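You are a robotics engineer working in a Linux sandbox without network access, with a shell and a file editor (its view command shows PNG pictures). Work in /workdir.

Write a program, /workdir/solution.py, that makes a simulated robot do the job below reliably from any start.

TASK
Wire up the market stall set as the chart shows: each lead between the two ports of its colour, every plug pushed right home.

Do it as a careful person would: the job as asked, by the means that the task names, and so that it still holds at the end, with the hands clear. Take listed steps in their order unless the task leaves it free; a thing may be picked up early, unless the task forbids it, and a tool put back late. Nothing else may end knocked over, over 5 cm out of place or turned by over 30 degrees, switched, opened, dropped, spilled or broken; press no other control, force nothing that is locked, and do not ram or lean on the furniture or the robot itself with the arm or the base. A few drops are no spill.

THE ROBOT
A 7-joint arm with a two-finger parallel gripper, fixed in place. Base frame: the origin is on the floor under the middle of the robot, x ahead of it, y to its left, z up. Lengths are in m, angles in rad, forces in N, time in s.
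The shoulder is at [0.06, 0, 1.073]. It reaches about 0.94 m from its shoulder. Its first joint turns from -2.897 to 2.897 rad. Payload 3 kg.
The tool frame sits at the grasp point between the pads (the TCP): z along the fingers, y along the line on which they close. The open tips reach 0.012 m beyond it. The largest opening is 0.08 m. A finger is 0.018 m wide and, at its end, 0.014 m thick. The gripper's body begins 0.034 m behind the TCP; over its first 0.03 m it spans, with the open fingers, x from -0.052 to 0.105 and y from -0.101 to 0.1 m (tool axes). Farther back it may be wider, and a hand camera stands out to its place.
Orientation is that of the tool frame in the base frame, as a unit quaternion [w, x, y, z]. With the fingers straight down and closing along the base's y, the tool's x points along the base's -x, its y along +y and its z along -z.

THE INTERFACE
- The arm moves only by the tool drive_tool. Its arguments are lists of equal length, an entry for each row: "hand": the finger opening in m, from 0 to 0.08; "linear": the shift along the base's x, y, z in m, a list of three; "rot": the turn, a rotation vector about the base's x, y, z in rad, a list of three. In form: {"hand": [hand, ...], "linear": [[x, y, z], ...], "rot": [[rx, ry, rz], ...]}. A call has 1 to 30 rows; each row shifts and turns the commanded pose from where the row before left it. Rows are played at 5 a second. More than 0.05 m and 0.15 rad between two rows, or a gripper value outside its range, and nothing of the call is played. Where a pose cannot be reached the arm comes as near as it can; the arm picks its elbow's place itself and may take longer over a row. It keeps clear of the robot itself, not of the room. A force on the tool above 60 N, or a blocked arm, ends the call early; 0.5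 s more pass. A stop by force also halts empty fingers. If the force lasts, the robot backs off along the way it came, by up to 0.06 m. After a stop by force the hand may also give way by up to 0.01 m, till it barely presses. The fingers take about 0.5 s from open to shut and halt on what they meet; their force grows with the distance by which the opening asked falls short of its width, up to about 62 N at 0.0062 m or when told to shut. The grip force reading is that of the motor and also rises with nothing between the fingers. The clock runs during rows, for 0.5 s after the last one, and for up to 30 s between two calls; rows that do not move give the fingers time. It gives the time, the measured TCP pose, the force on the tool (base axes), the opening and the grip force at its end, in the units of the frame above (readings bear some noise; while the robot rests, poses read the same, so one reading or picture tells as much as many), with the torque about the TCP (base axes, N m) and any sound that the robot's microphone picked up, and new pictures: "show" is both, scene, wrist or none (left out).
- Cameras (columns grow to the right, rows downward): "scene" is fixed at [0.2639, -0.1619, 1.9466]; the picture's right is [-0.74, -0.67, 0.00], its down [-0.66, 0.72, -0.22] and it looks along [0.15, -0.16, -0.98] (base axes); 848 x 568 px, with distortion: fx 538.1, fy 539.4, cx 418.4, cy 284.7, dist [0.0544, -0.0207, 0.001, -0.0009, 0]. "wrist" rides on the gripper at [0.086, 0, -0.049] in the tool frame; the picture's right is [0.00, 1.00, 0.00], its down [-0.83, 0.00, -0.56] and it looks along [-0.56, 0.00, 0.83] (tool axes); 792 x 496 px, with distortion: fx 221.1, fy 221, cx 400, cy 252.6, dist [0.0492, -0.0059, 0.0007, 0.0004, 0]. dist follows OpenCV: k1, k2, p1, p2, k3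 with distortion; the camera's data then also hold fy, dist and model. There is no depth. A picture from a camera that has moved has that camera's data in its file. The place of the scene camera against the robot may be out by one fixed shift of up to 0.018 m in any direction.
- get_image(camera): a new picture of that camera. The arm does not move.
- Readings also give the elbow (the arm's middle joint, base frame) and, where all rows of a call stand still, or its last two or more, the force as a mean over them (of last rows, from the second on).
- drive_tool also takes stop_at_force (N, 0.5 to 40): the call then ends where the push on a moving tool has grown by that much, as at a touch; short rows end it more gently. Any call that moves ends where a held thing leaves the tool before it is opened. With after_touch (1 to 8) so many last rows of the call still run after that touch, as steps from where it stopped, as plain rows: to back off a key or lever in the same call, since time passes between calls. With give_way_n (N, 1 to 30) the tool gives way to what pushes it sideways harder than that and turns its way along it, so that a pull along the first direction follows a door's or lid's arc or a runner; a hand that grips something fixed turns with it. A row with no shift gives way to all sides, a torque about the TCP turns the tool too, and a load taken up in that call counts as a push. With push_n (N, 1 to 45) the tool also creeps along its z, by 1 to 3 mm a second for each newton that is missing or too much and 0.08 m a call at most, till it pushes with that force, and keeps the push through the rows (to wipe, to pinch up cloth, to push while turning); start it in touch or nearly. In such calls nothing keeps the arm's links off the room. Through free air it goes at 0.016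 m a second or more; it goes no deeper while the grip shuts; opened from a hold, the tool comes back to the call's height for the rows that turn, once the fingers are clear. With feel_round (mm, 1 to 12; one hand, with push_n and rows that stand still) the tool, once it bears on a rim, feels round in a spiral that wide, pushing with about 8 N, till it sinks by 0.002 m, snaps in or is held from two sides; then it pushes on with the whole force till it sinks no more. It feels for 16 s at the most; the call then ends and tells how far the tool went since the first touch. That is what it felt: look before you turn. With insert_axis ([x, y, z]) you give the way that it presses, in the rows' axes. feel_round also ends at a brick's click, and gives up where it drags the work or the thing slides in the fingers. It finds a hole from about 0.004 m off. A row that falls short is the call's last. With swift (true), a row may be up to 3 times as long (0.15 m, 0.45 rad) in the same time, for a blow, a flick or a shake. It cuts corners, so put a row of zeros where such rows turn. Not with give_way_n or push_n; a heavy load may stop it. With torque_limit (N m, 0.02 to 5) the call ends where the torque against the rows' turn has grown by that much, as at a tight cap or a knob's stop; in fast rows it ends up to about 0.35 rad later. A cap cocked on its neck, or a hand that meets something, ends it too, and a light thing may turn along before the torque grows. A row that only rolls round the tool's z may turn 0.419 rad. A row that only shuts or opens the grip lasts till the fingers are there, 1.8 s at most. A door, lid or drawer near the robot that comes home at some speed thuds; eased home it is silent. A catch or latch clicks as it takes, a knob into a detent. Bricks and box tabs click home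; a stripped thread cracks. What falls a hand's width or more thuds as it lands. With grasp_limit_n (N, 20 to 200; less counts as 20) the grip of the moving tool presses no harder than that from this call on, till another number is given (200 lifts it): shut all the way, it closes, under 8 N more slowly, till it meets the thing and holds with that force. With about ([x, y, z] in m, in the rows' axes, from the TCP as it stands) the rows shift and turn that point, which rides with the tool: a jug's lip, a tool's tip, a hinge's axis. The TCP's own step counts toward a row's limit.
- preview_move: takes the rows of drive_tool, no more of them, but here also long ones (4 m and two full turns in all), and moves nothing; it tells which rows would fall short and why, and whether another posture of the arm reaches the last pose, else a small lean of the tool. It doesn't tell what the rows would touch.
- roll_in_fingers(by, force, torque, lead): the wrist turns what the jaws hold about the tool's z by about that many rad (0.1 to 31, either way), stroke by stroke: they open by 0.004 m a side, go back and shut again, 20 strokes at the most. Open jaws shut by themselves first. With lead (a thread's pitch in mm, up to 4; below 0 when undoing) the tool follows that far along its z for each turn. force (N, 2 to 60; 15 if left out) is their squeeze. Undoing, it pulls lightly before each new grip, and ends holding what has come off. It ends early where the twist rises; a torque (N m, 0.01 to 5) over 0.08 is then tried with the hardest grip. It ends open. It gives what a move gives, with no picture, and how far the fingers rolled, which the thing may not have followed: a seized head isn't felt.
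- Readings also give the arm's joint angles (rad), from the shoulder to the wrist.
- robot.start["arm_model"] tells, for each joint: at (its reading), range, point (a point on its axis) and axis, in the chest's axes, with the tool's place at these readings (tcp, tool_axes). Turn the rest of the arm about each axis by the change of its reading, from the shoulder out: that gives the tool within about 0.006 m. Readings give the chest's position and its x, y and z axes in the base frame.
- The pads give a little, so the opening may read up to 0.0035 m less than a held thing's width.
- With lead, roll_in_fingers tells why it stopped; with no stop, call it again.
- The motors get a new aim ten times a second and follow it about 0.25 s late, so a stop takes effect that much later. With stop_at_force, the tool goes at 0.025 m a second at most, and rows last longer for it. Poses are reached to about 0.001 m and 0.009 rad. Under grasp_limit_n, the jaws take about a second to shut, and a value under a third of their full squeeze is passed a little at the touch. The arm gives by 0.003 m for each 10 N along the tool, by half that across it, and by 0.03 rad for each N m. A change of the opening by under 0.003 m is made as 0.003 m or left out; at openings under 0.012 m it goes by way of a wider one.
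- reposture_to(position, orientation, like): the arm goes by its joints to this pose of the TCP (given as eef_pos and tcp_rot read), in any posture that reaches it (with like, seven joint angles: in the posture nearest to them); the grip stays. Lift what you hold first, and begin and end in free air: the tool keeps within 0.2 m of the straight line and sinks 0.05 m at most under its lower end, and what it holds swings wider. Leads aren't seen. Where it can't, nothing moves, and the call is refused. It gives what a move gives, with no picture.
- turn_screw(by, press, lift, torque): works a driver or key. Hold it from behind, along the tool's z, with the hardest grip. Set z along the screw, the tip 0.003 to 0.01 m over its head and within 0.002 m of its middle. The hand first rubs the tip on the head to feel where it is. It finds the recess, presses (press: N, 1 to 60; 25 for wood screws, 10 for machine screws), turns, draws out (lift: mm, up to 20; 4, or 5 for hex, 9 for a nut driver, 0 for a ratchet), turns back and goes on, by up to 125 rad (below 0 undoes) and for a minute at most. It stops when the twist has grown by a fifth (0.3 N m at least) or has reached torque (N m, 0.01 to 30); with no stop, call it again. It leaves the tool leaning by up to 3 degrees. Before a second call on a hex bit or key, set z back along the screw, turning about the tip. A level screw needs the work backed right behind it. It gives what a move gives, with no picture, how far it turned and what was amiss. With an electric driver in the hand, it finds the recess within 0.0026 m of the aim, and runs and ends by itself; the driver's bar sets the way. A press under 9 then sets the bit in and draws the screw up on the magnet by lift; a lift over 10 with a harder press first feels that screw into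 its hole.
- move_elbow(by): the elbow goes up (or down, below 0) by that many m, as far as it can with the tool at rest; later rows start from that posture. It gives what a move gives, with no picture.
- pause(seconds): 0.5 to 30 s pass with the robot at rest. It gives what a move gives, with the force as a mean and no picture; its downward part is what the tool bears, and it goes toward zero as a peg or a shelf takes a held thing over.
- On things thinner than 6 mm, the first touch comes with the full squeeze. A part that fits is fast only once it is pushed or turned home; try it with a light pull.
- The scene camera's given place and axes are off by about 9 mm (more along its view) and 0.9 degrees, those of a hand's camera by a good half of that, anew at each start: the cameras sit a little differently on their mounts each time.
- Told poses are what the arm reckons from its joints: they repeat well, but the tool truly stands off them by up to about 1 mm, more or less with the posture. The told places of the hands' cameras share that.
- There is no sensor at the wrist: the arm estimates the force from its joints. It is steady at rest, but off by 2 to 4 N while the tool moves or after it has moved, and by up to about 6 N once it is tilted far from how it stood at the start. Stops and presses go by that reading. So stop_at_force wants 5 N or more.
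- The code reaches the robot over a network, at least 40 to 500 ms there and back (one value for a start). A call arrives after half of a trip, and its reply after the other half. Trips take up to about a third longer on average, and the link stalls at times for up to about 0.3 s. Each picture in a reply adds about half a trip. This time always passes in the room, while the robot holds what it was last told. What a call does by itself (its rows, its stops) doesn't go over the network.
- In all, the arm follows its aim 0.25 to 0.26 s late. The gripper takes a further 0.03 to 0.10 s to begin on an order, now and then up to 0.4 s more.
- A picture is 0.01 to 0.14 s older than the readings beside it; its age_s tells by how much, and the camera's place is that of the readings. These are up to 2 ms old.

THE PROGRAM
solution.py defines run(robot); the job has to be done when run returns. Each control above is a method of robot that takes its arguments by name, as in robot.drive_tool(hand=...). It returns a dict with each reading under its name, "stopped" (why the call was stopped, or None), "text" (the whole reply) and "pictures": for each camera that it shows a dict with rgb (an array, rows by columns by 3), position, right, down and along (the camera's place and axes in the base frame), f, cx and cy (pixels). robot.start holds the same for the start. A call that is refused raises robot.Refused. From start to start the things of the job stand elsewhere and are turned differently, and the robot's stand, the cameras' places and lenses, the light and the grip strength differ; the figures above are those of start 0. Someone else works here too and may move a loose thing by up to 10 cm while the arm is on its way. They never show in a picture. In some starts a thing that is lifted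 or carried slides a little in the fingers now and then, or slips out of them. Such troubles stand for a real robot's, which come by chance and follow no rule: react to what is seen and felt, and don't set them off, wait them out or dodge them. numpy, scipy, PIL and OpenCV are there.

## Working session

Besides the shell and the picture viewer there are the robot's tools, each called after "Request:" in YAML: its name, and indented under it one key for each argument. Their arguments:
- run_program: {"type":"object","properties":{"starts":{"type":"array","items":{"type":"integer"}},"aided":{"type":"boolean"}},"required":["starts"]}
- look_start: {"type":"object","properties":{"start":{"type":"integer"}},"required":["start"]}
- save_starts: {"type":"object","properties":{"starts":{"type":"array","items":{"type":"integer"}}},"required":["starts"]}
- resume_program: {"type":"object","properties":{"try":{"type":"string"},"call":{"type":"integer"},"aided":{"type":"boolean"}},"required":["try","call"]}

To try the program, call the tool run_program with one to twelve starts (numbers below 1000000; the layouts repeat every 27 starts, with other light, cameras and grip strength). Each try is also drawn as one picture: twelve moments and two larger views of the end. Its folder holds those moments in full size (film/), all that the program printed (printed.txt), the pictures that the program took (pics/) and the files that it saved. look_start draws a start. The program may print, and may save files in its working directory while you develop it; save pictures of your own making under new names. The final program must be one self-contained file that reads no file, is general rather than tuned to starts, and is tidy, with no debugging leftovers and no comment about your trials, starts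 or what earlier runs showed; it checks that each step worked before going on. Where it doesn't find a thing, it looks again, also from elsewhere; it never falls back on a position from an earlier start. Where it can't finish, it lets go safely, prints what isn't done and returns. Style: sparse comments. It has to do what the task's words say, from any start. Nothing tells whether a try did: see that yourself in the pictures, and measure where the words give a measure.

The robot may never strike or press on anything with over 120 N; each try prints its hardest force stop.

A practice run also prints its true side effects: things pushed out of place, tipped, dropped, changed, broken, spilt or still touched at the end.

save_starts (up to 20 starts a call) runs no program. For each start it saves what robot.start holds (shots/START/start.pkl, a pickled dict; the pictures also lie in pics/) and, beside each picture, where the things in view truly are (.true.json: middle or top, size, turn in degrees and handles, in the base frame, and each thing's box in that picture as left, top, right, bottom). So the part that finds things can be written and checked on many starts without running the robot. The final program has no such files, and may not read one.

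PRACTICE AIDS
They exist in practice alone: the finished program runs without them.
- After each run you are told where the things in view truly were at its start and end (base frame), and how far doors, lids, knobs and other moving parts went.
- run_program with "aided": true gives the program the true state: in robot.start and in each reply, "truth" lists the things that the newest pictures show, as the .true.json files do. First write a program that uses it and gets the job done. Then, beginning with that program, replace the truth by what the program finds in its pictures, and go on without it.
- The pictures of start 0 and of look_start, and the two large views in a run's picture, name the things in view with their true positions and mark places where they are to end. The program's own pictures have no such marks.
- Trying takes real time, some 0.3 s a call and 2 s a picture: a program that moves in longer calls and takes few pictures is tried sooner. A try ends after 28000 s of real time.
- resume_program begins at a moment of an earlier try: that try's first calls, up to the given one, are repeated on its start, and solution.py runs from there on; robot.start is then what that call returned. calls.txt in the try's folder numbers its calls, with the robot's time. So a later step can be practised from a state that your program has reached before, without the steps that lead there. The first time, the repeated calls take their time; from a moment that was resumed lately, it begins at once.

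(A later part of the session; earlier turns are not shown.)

View /workdir/viz/sc0.png

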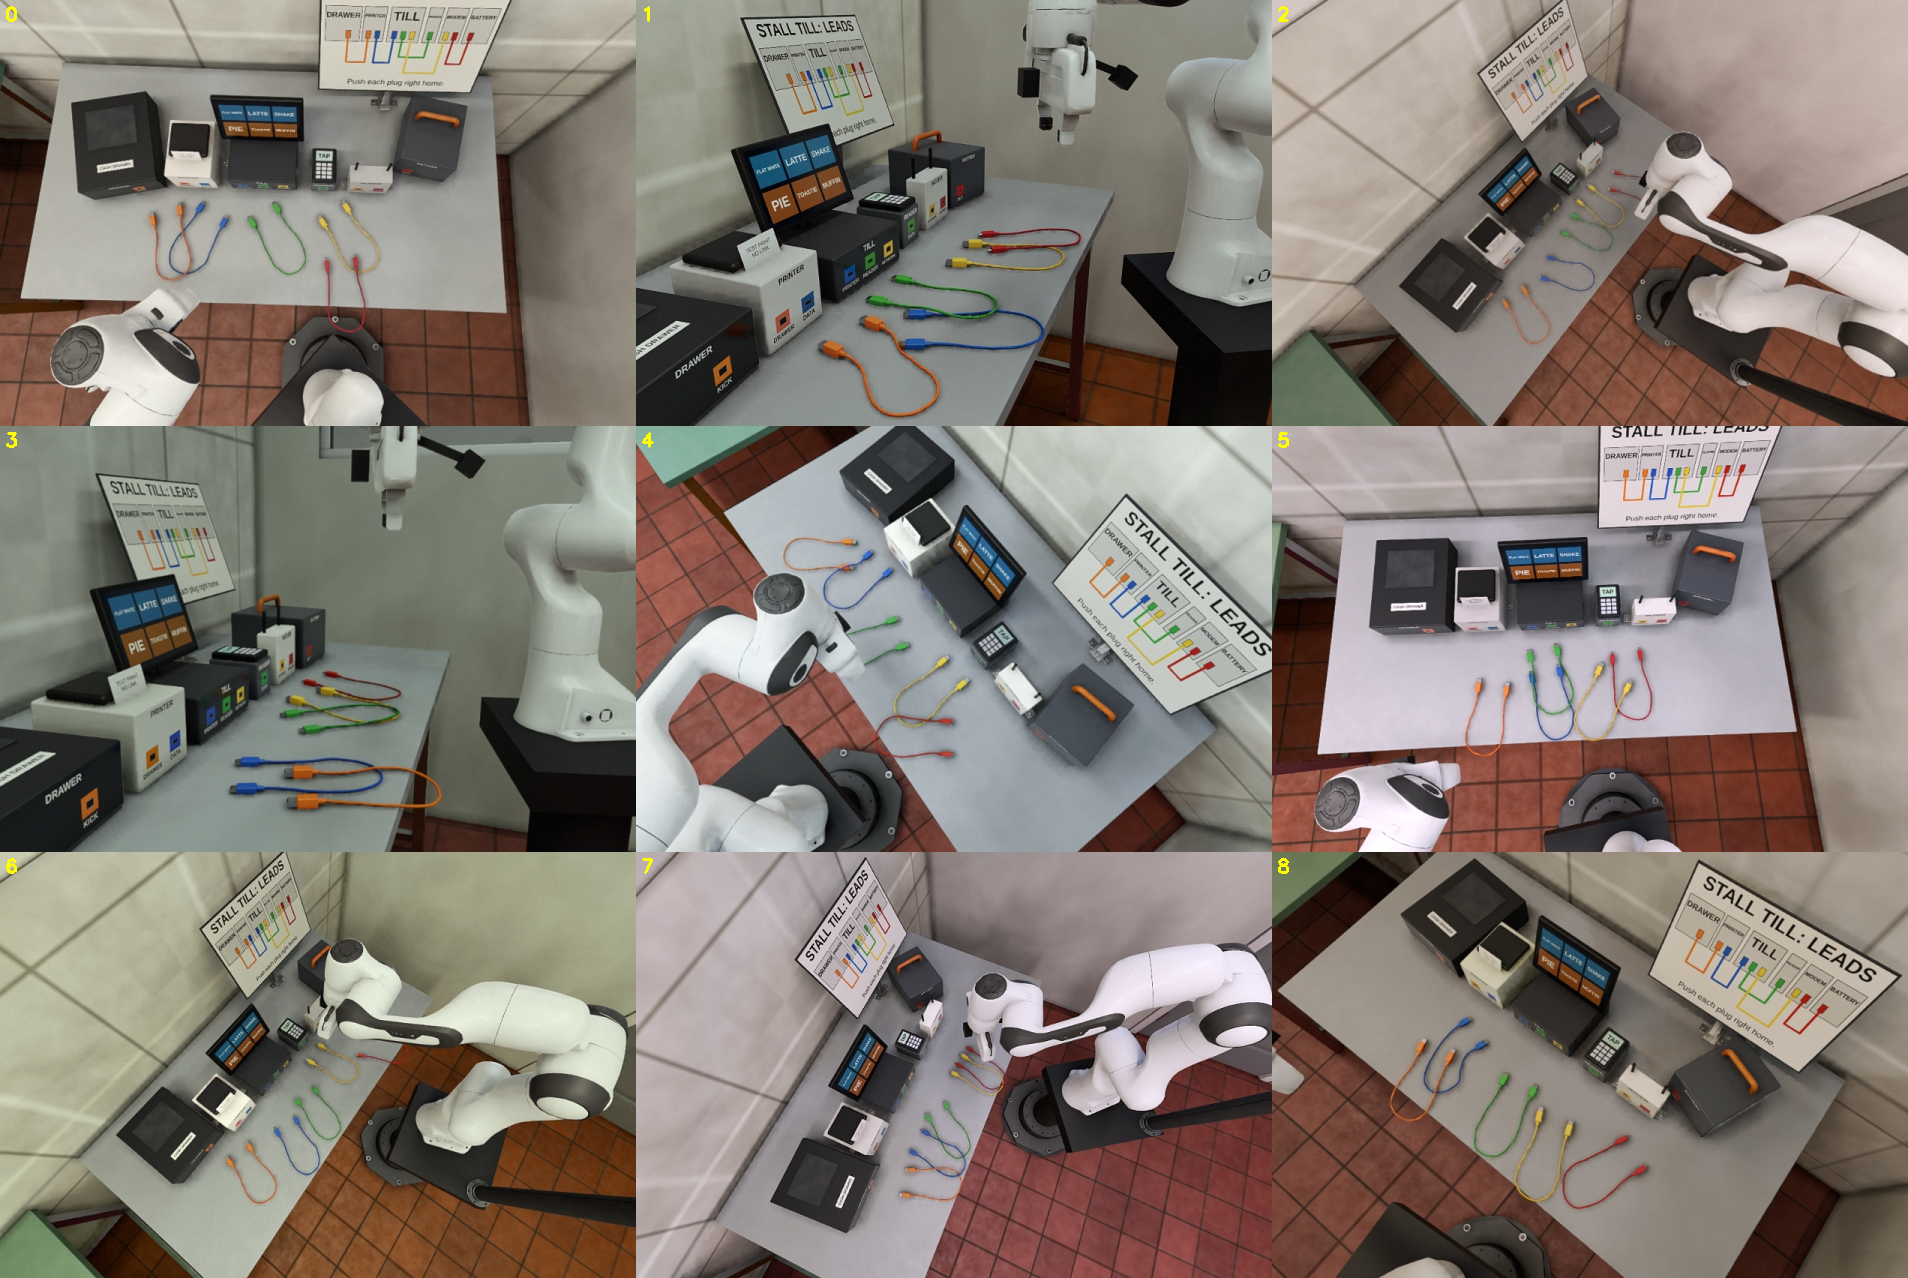

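View /workdir/viz/sc1.png

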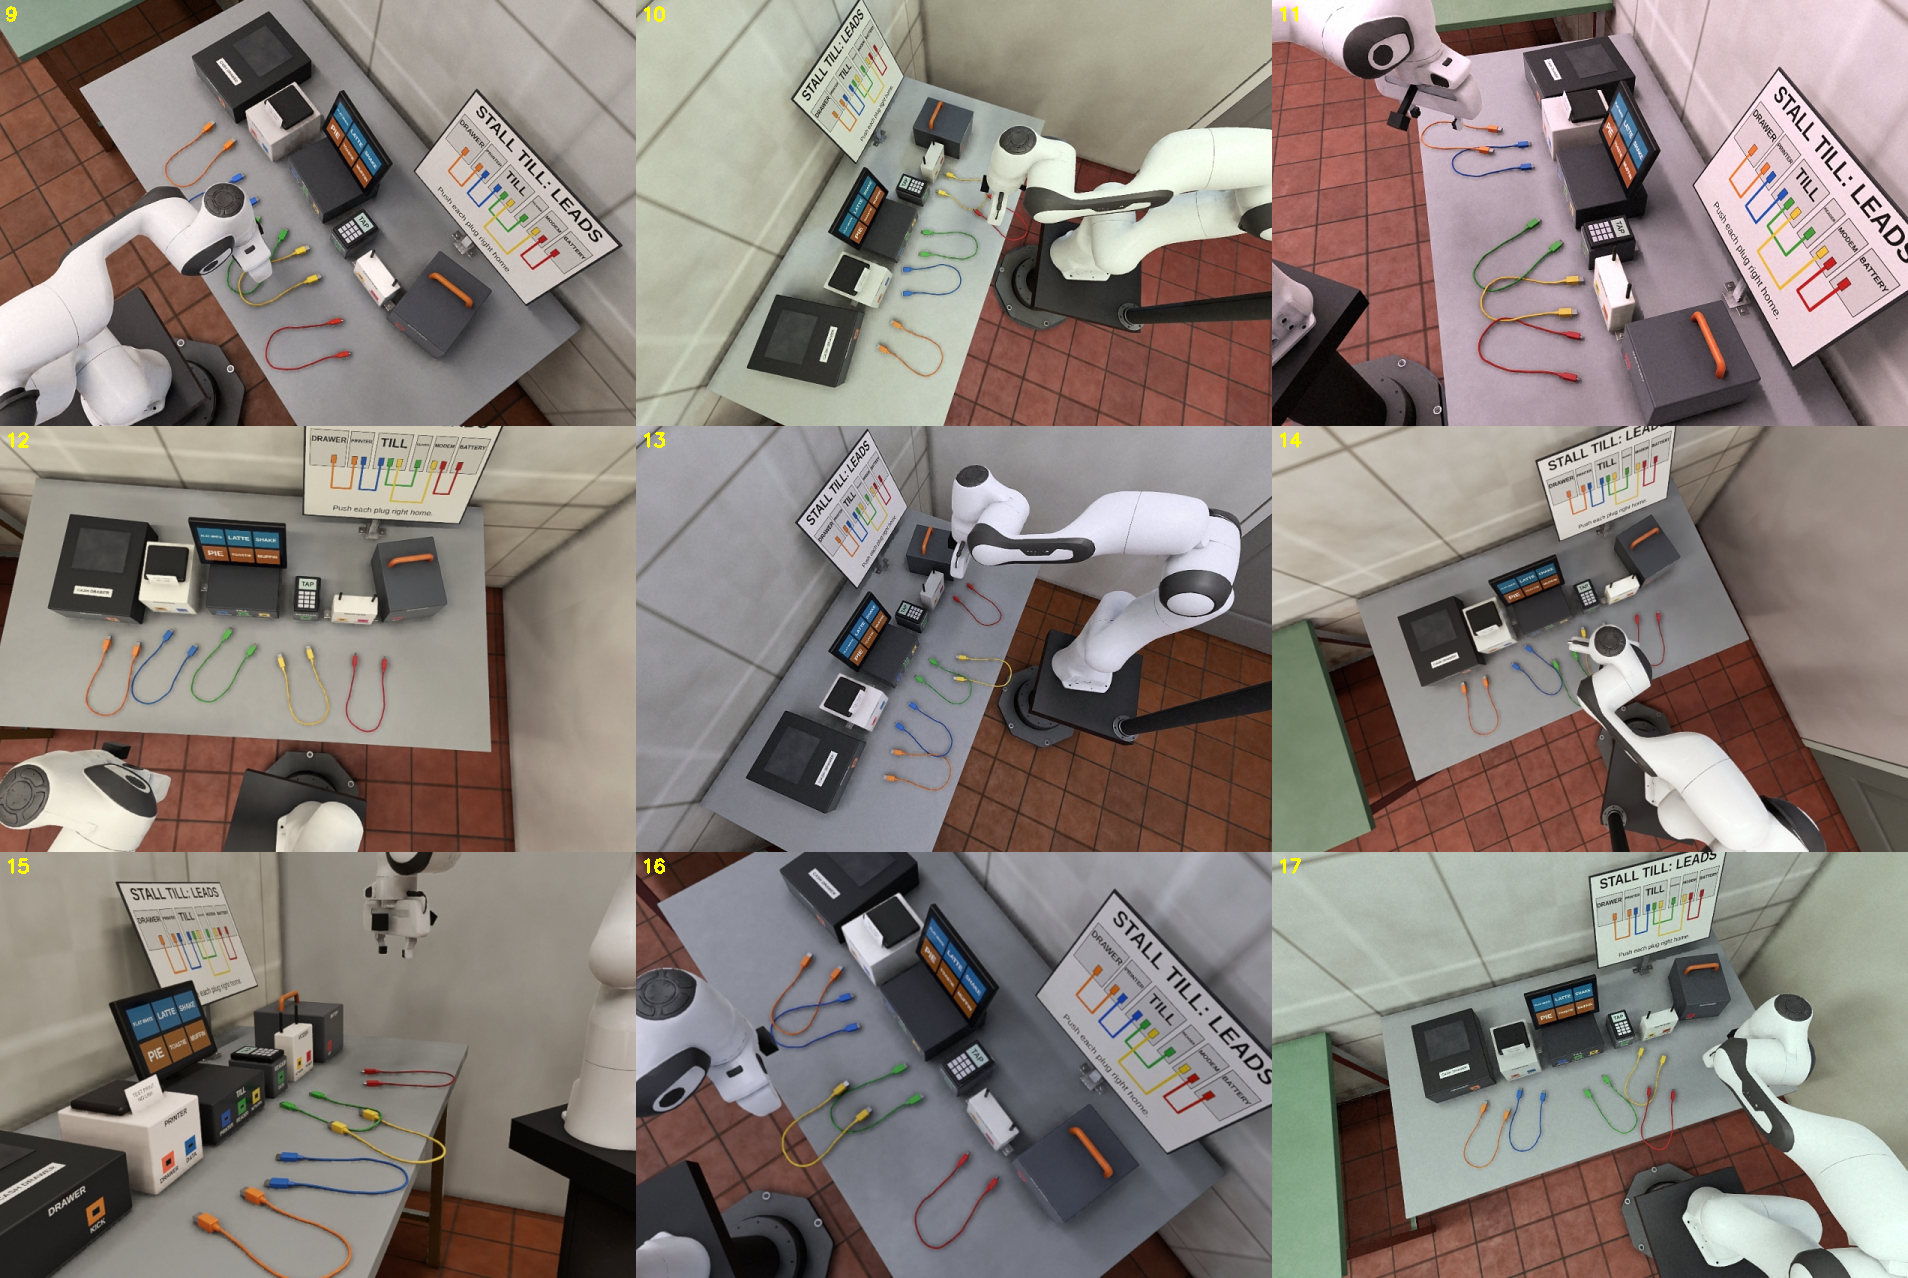

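View /workdir/viz/sc2.png

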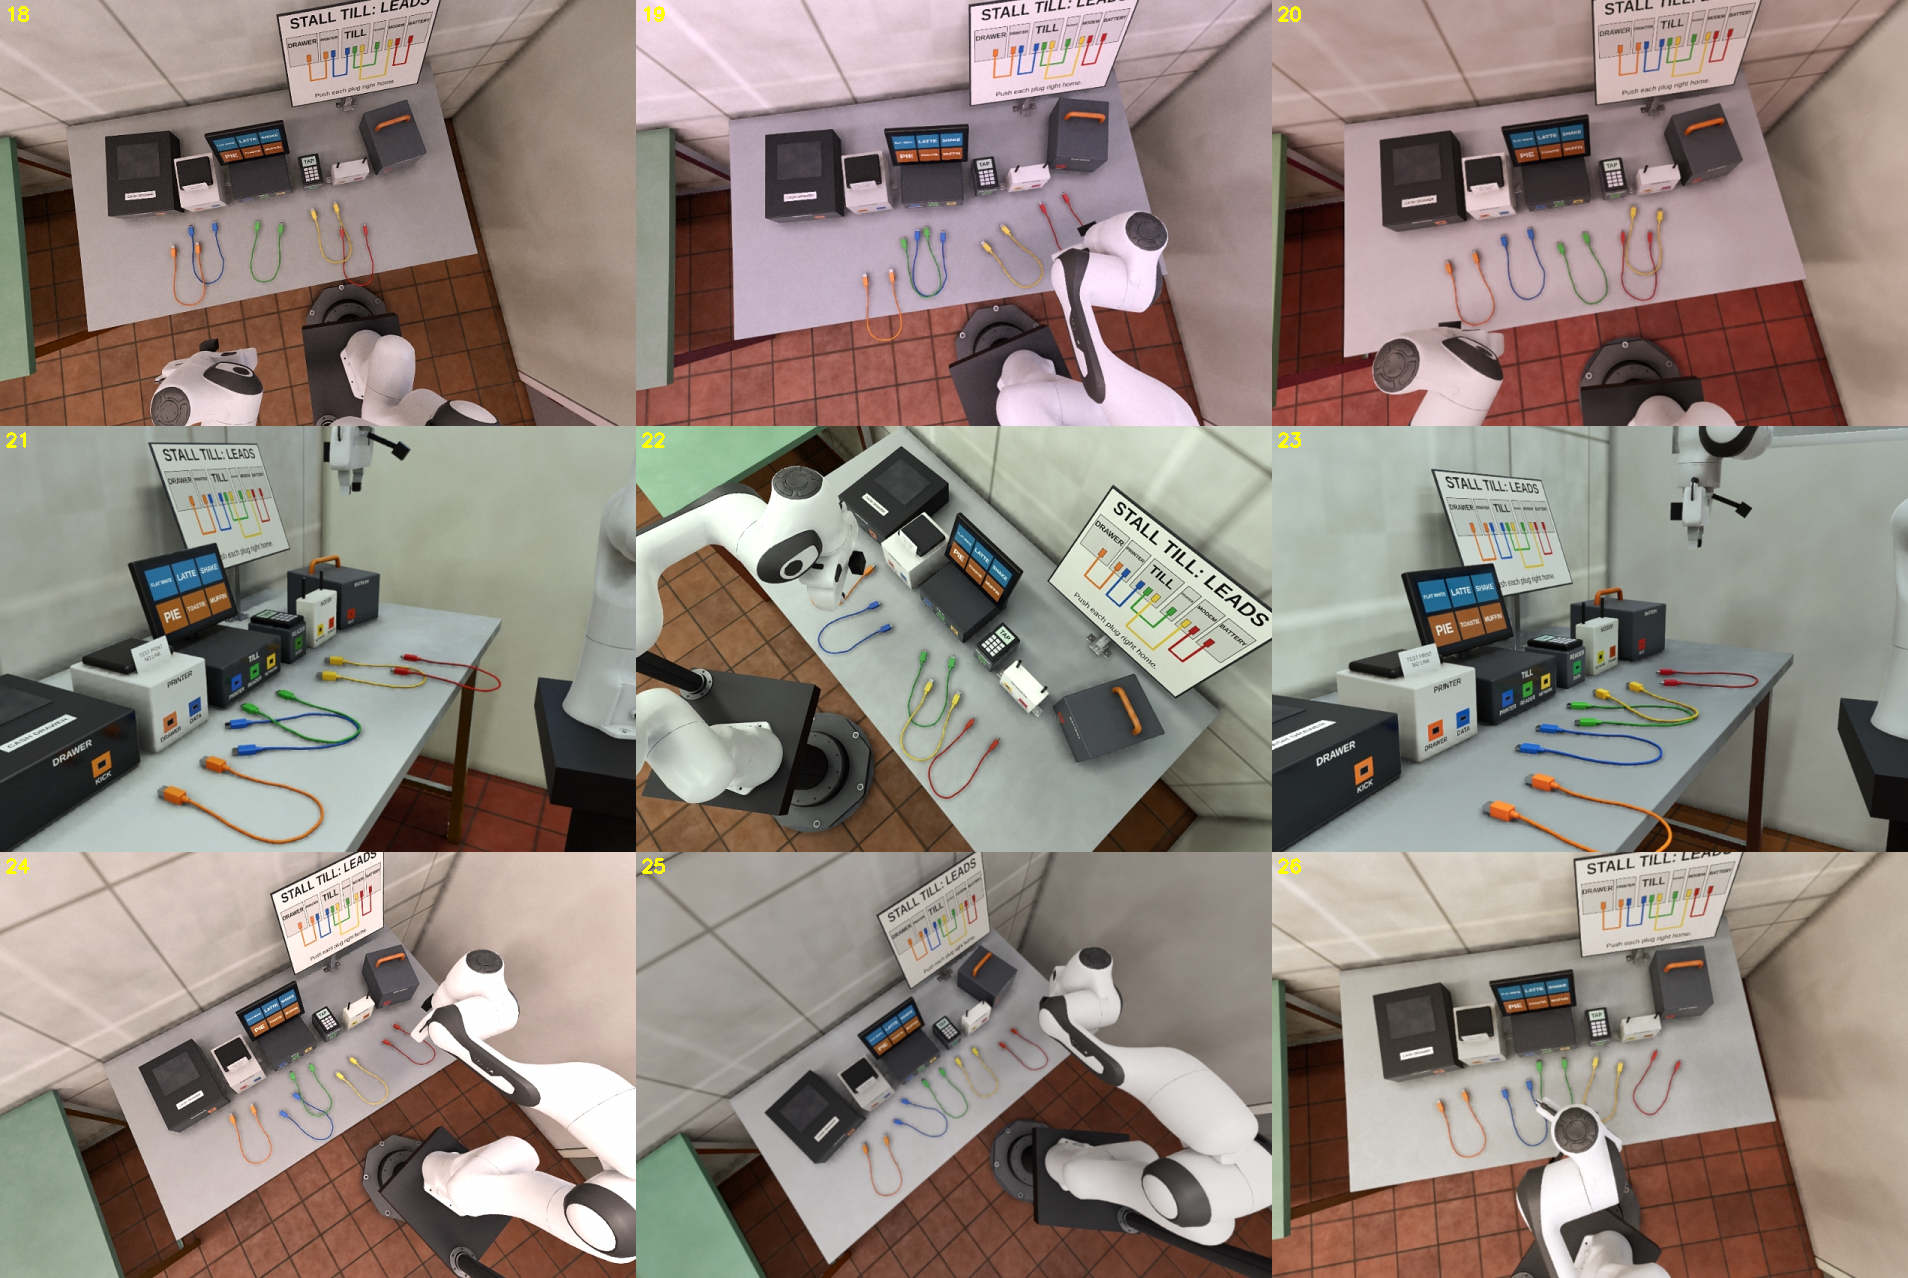

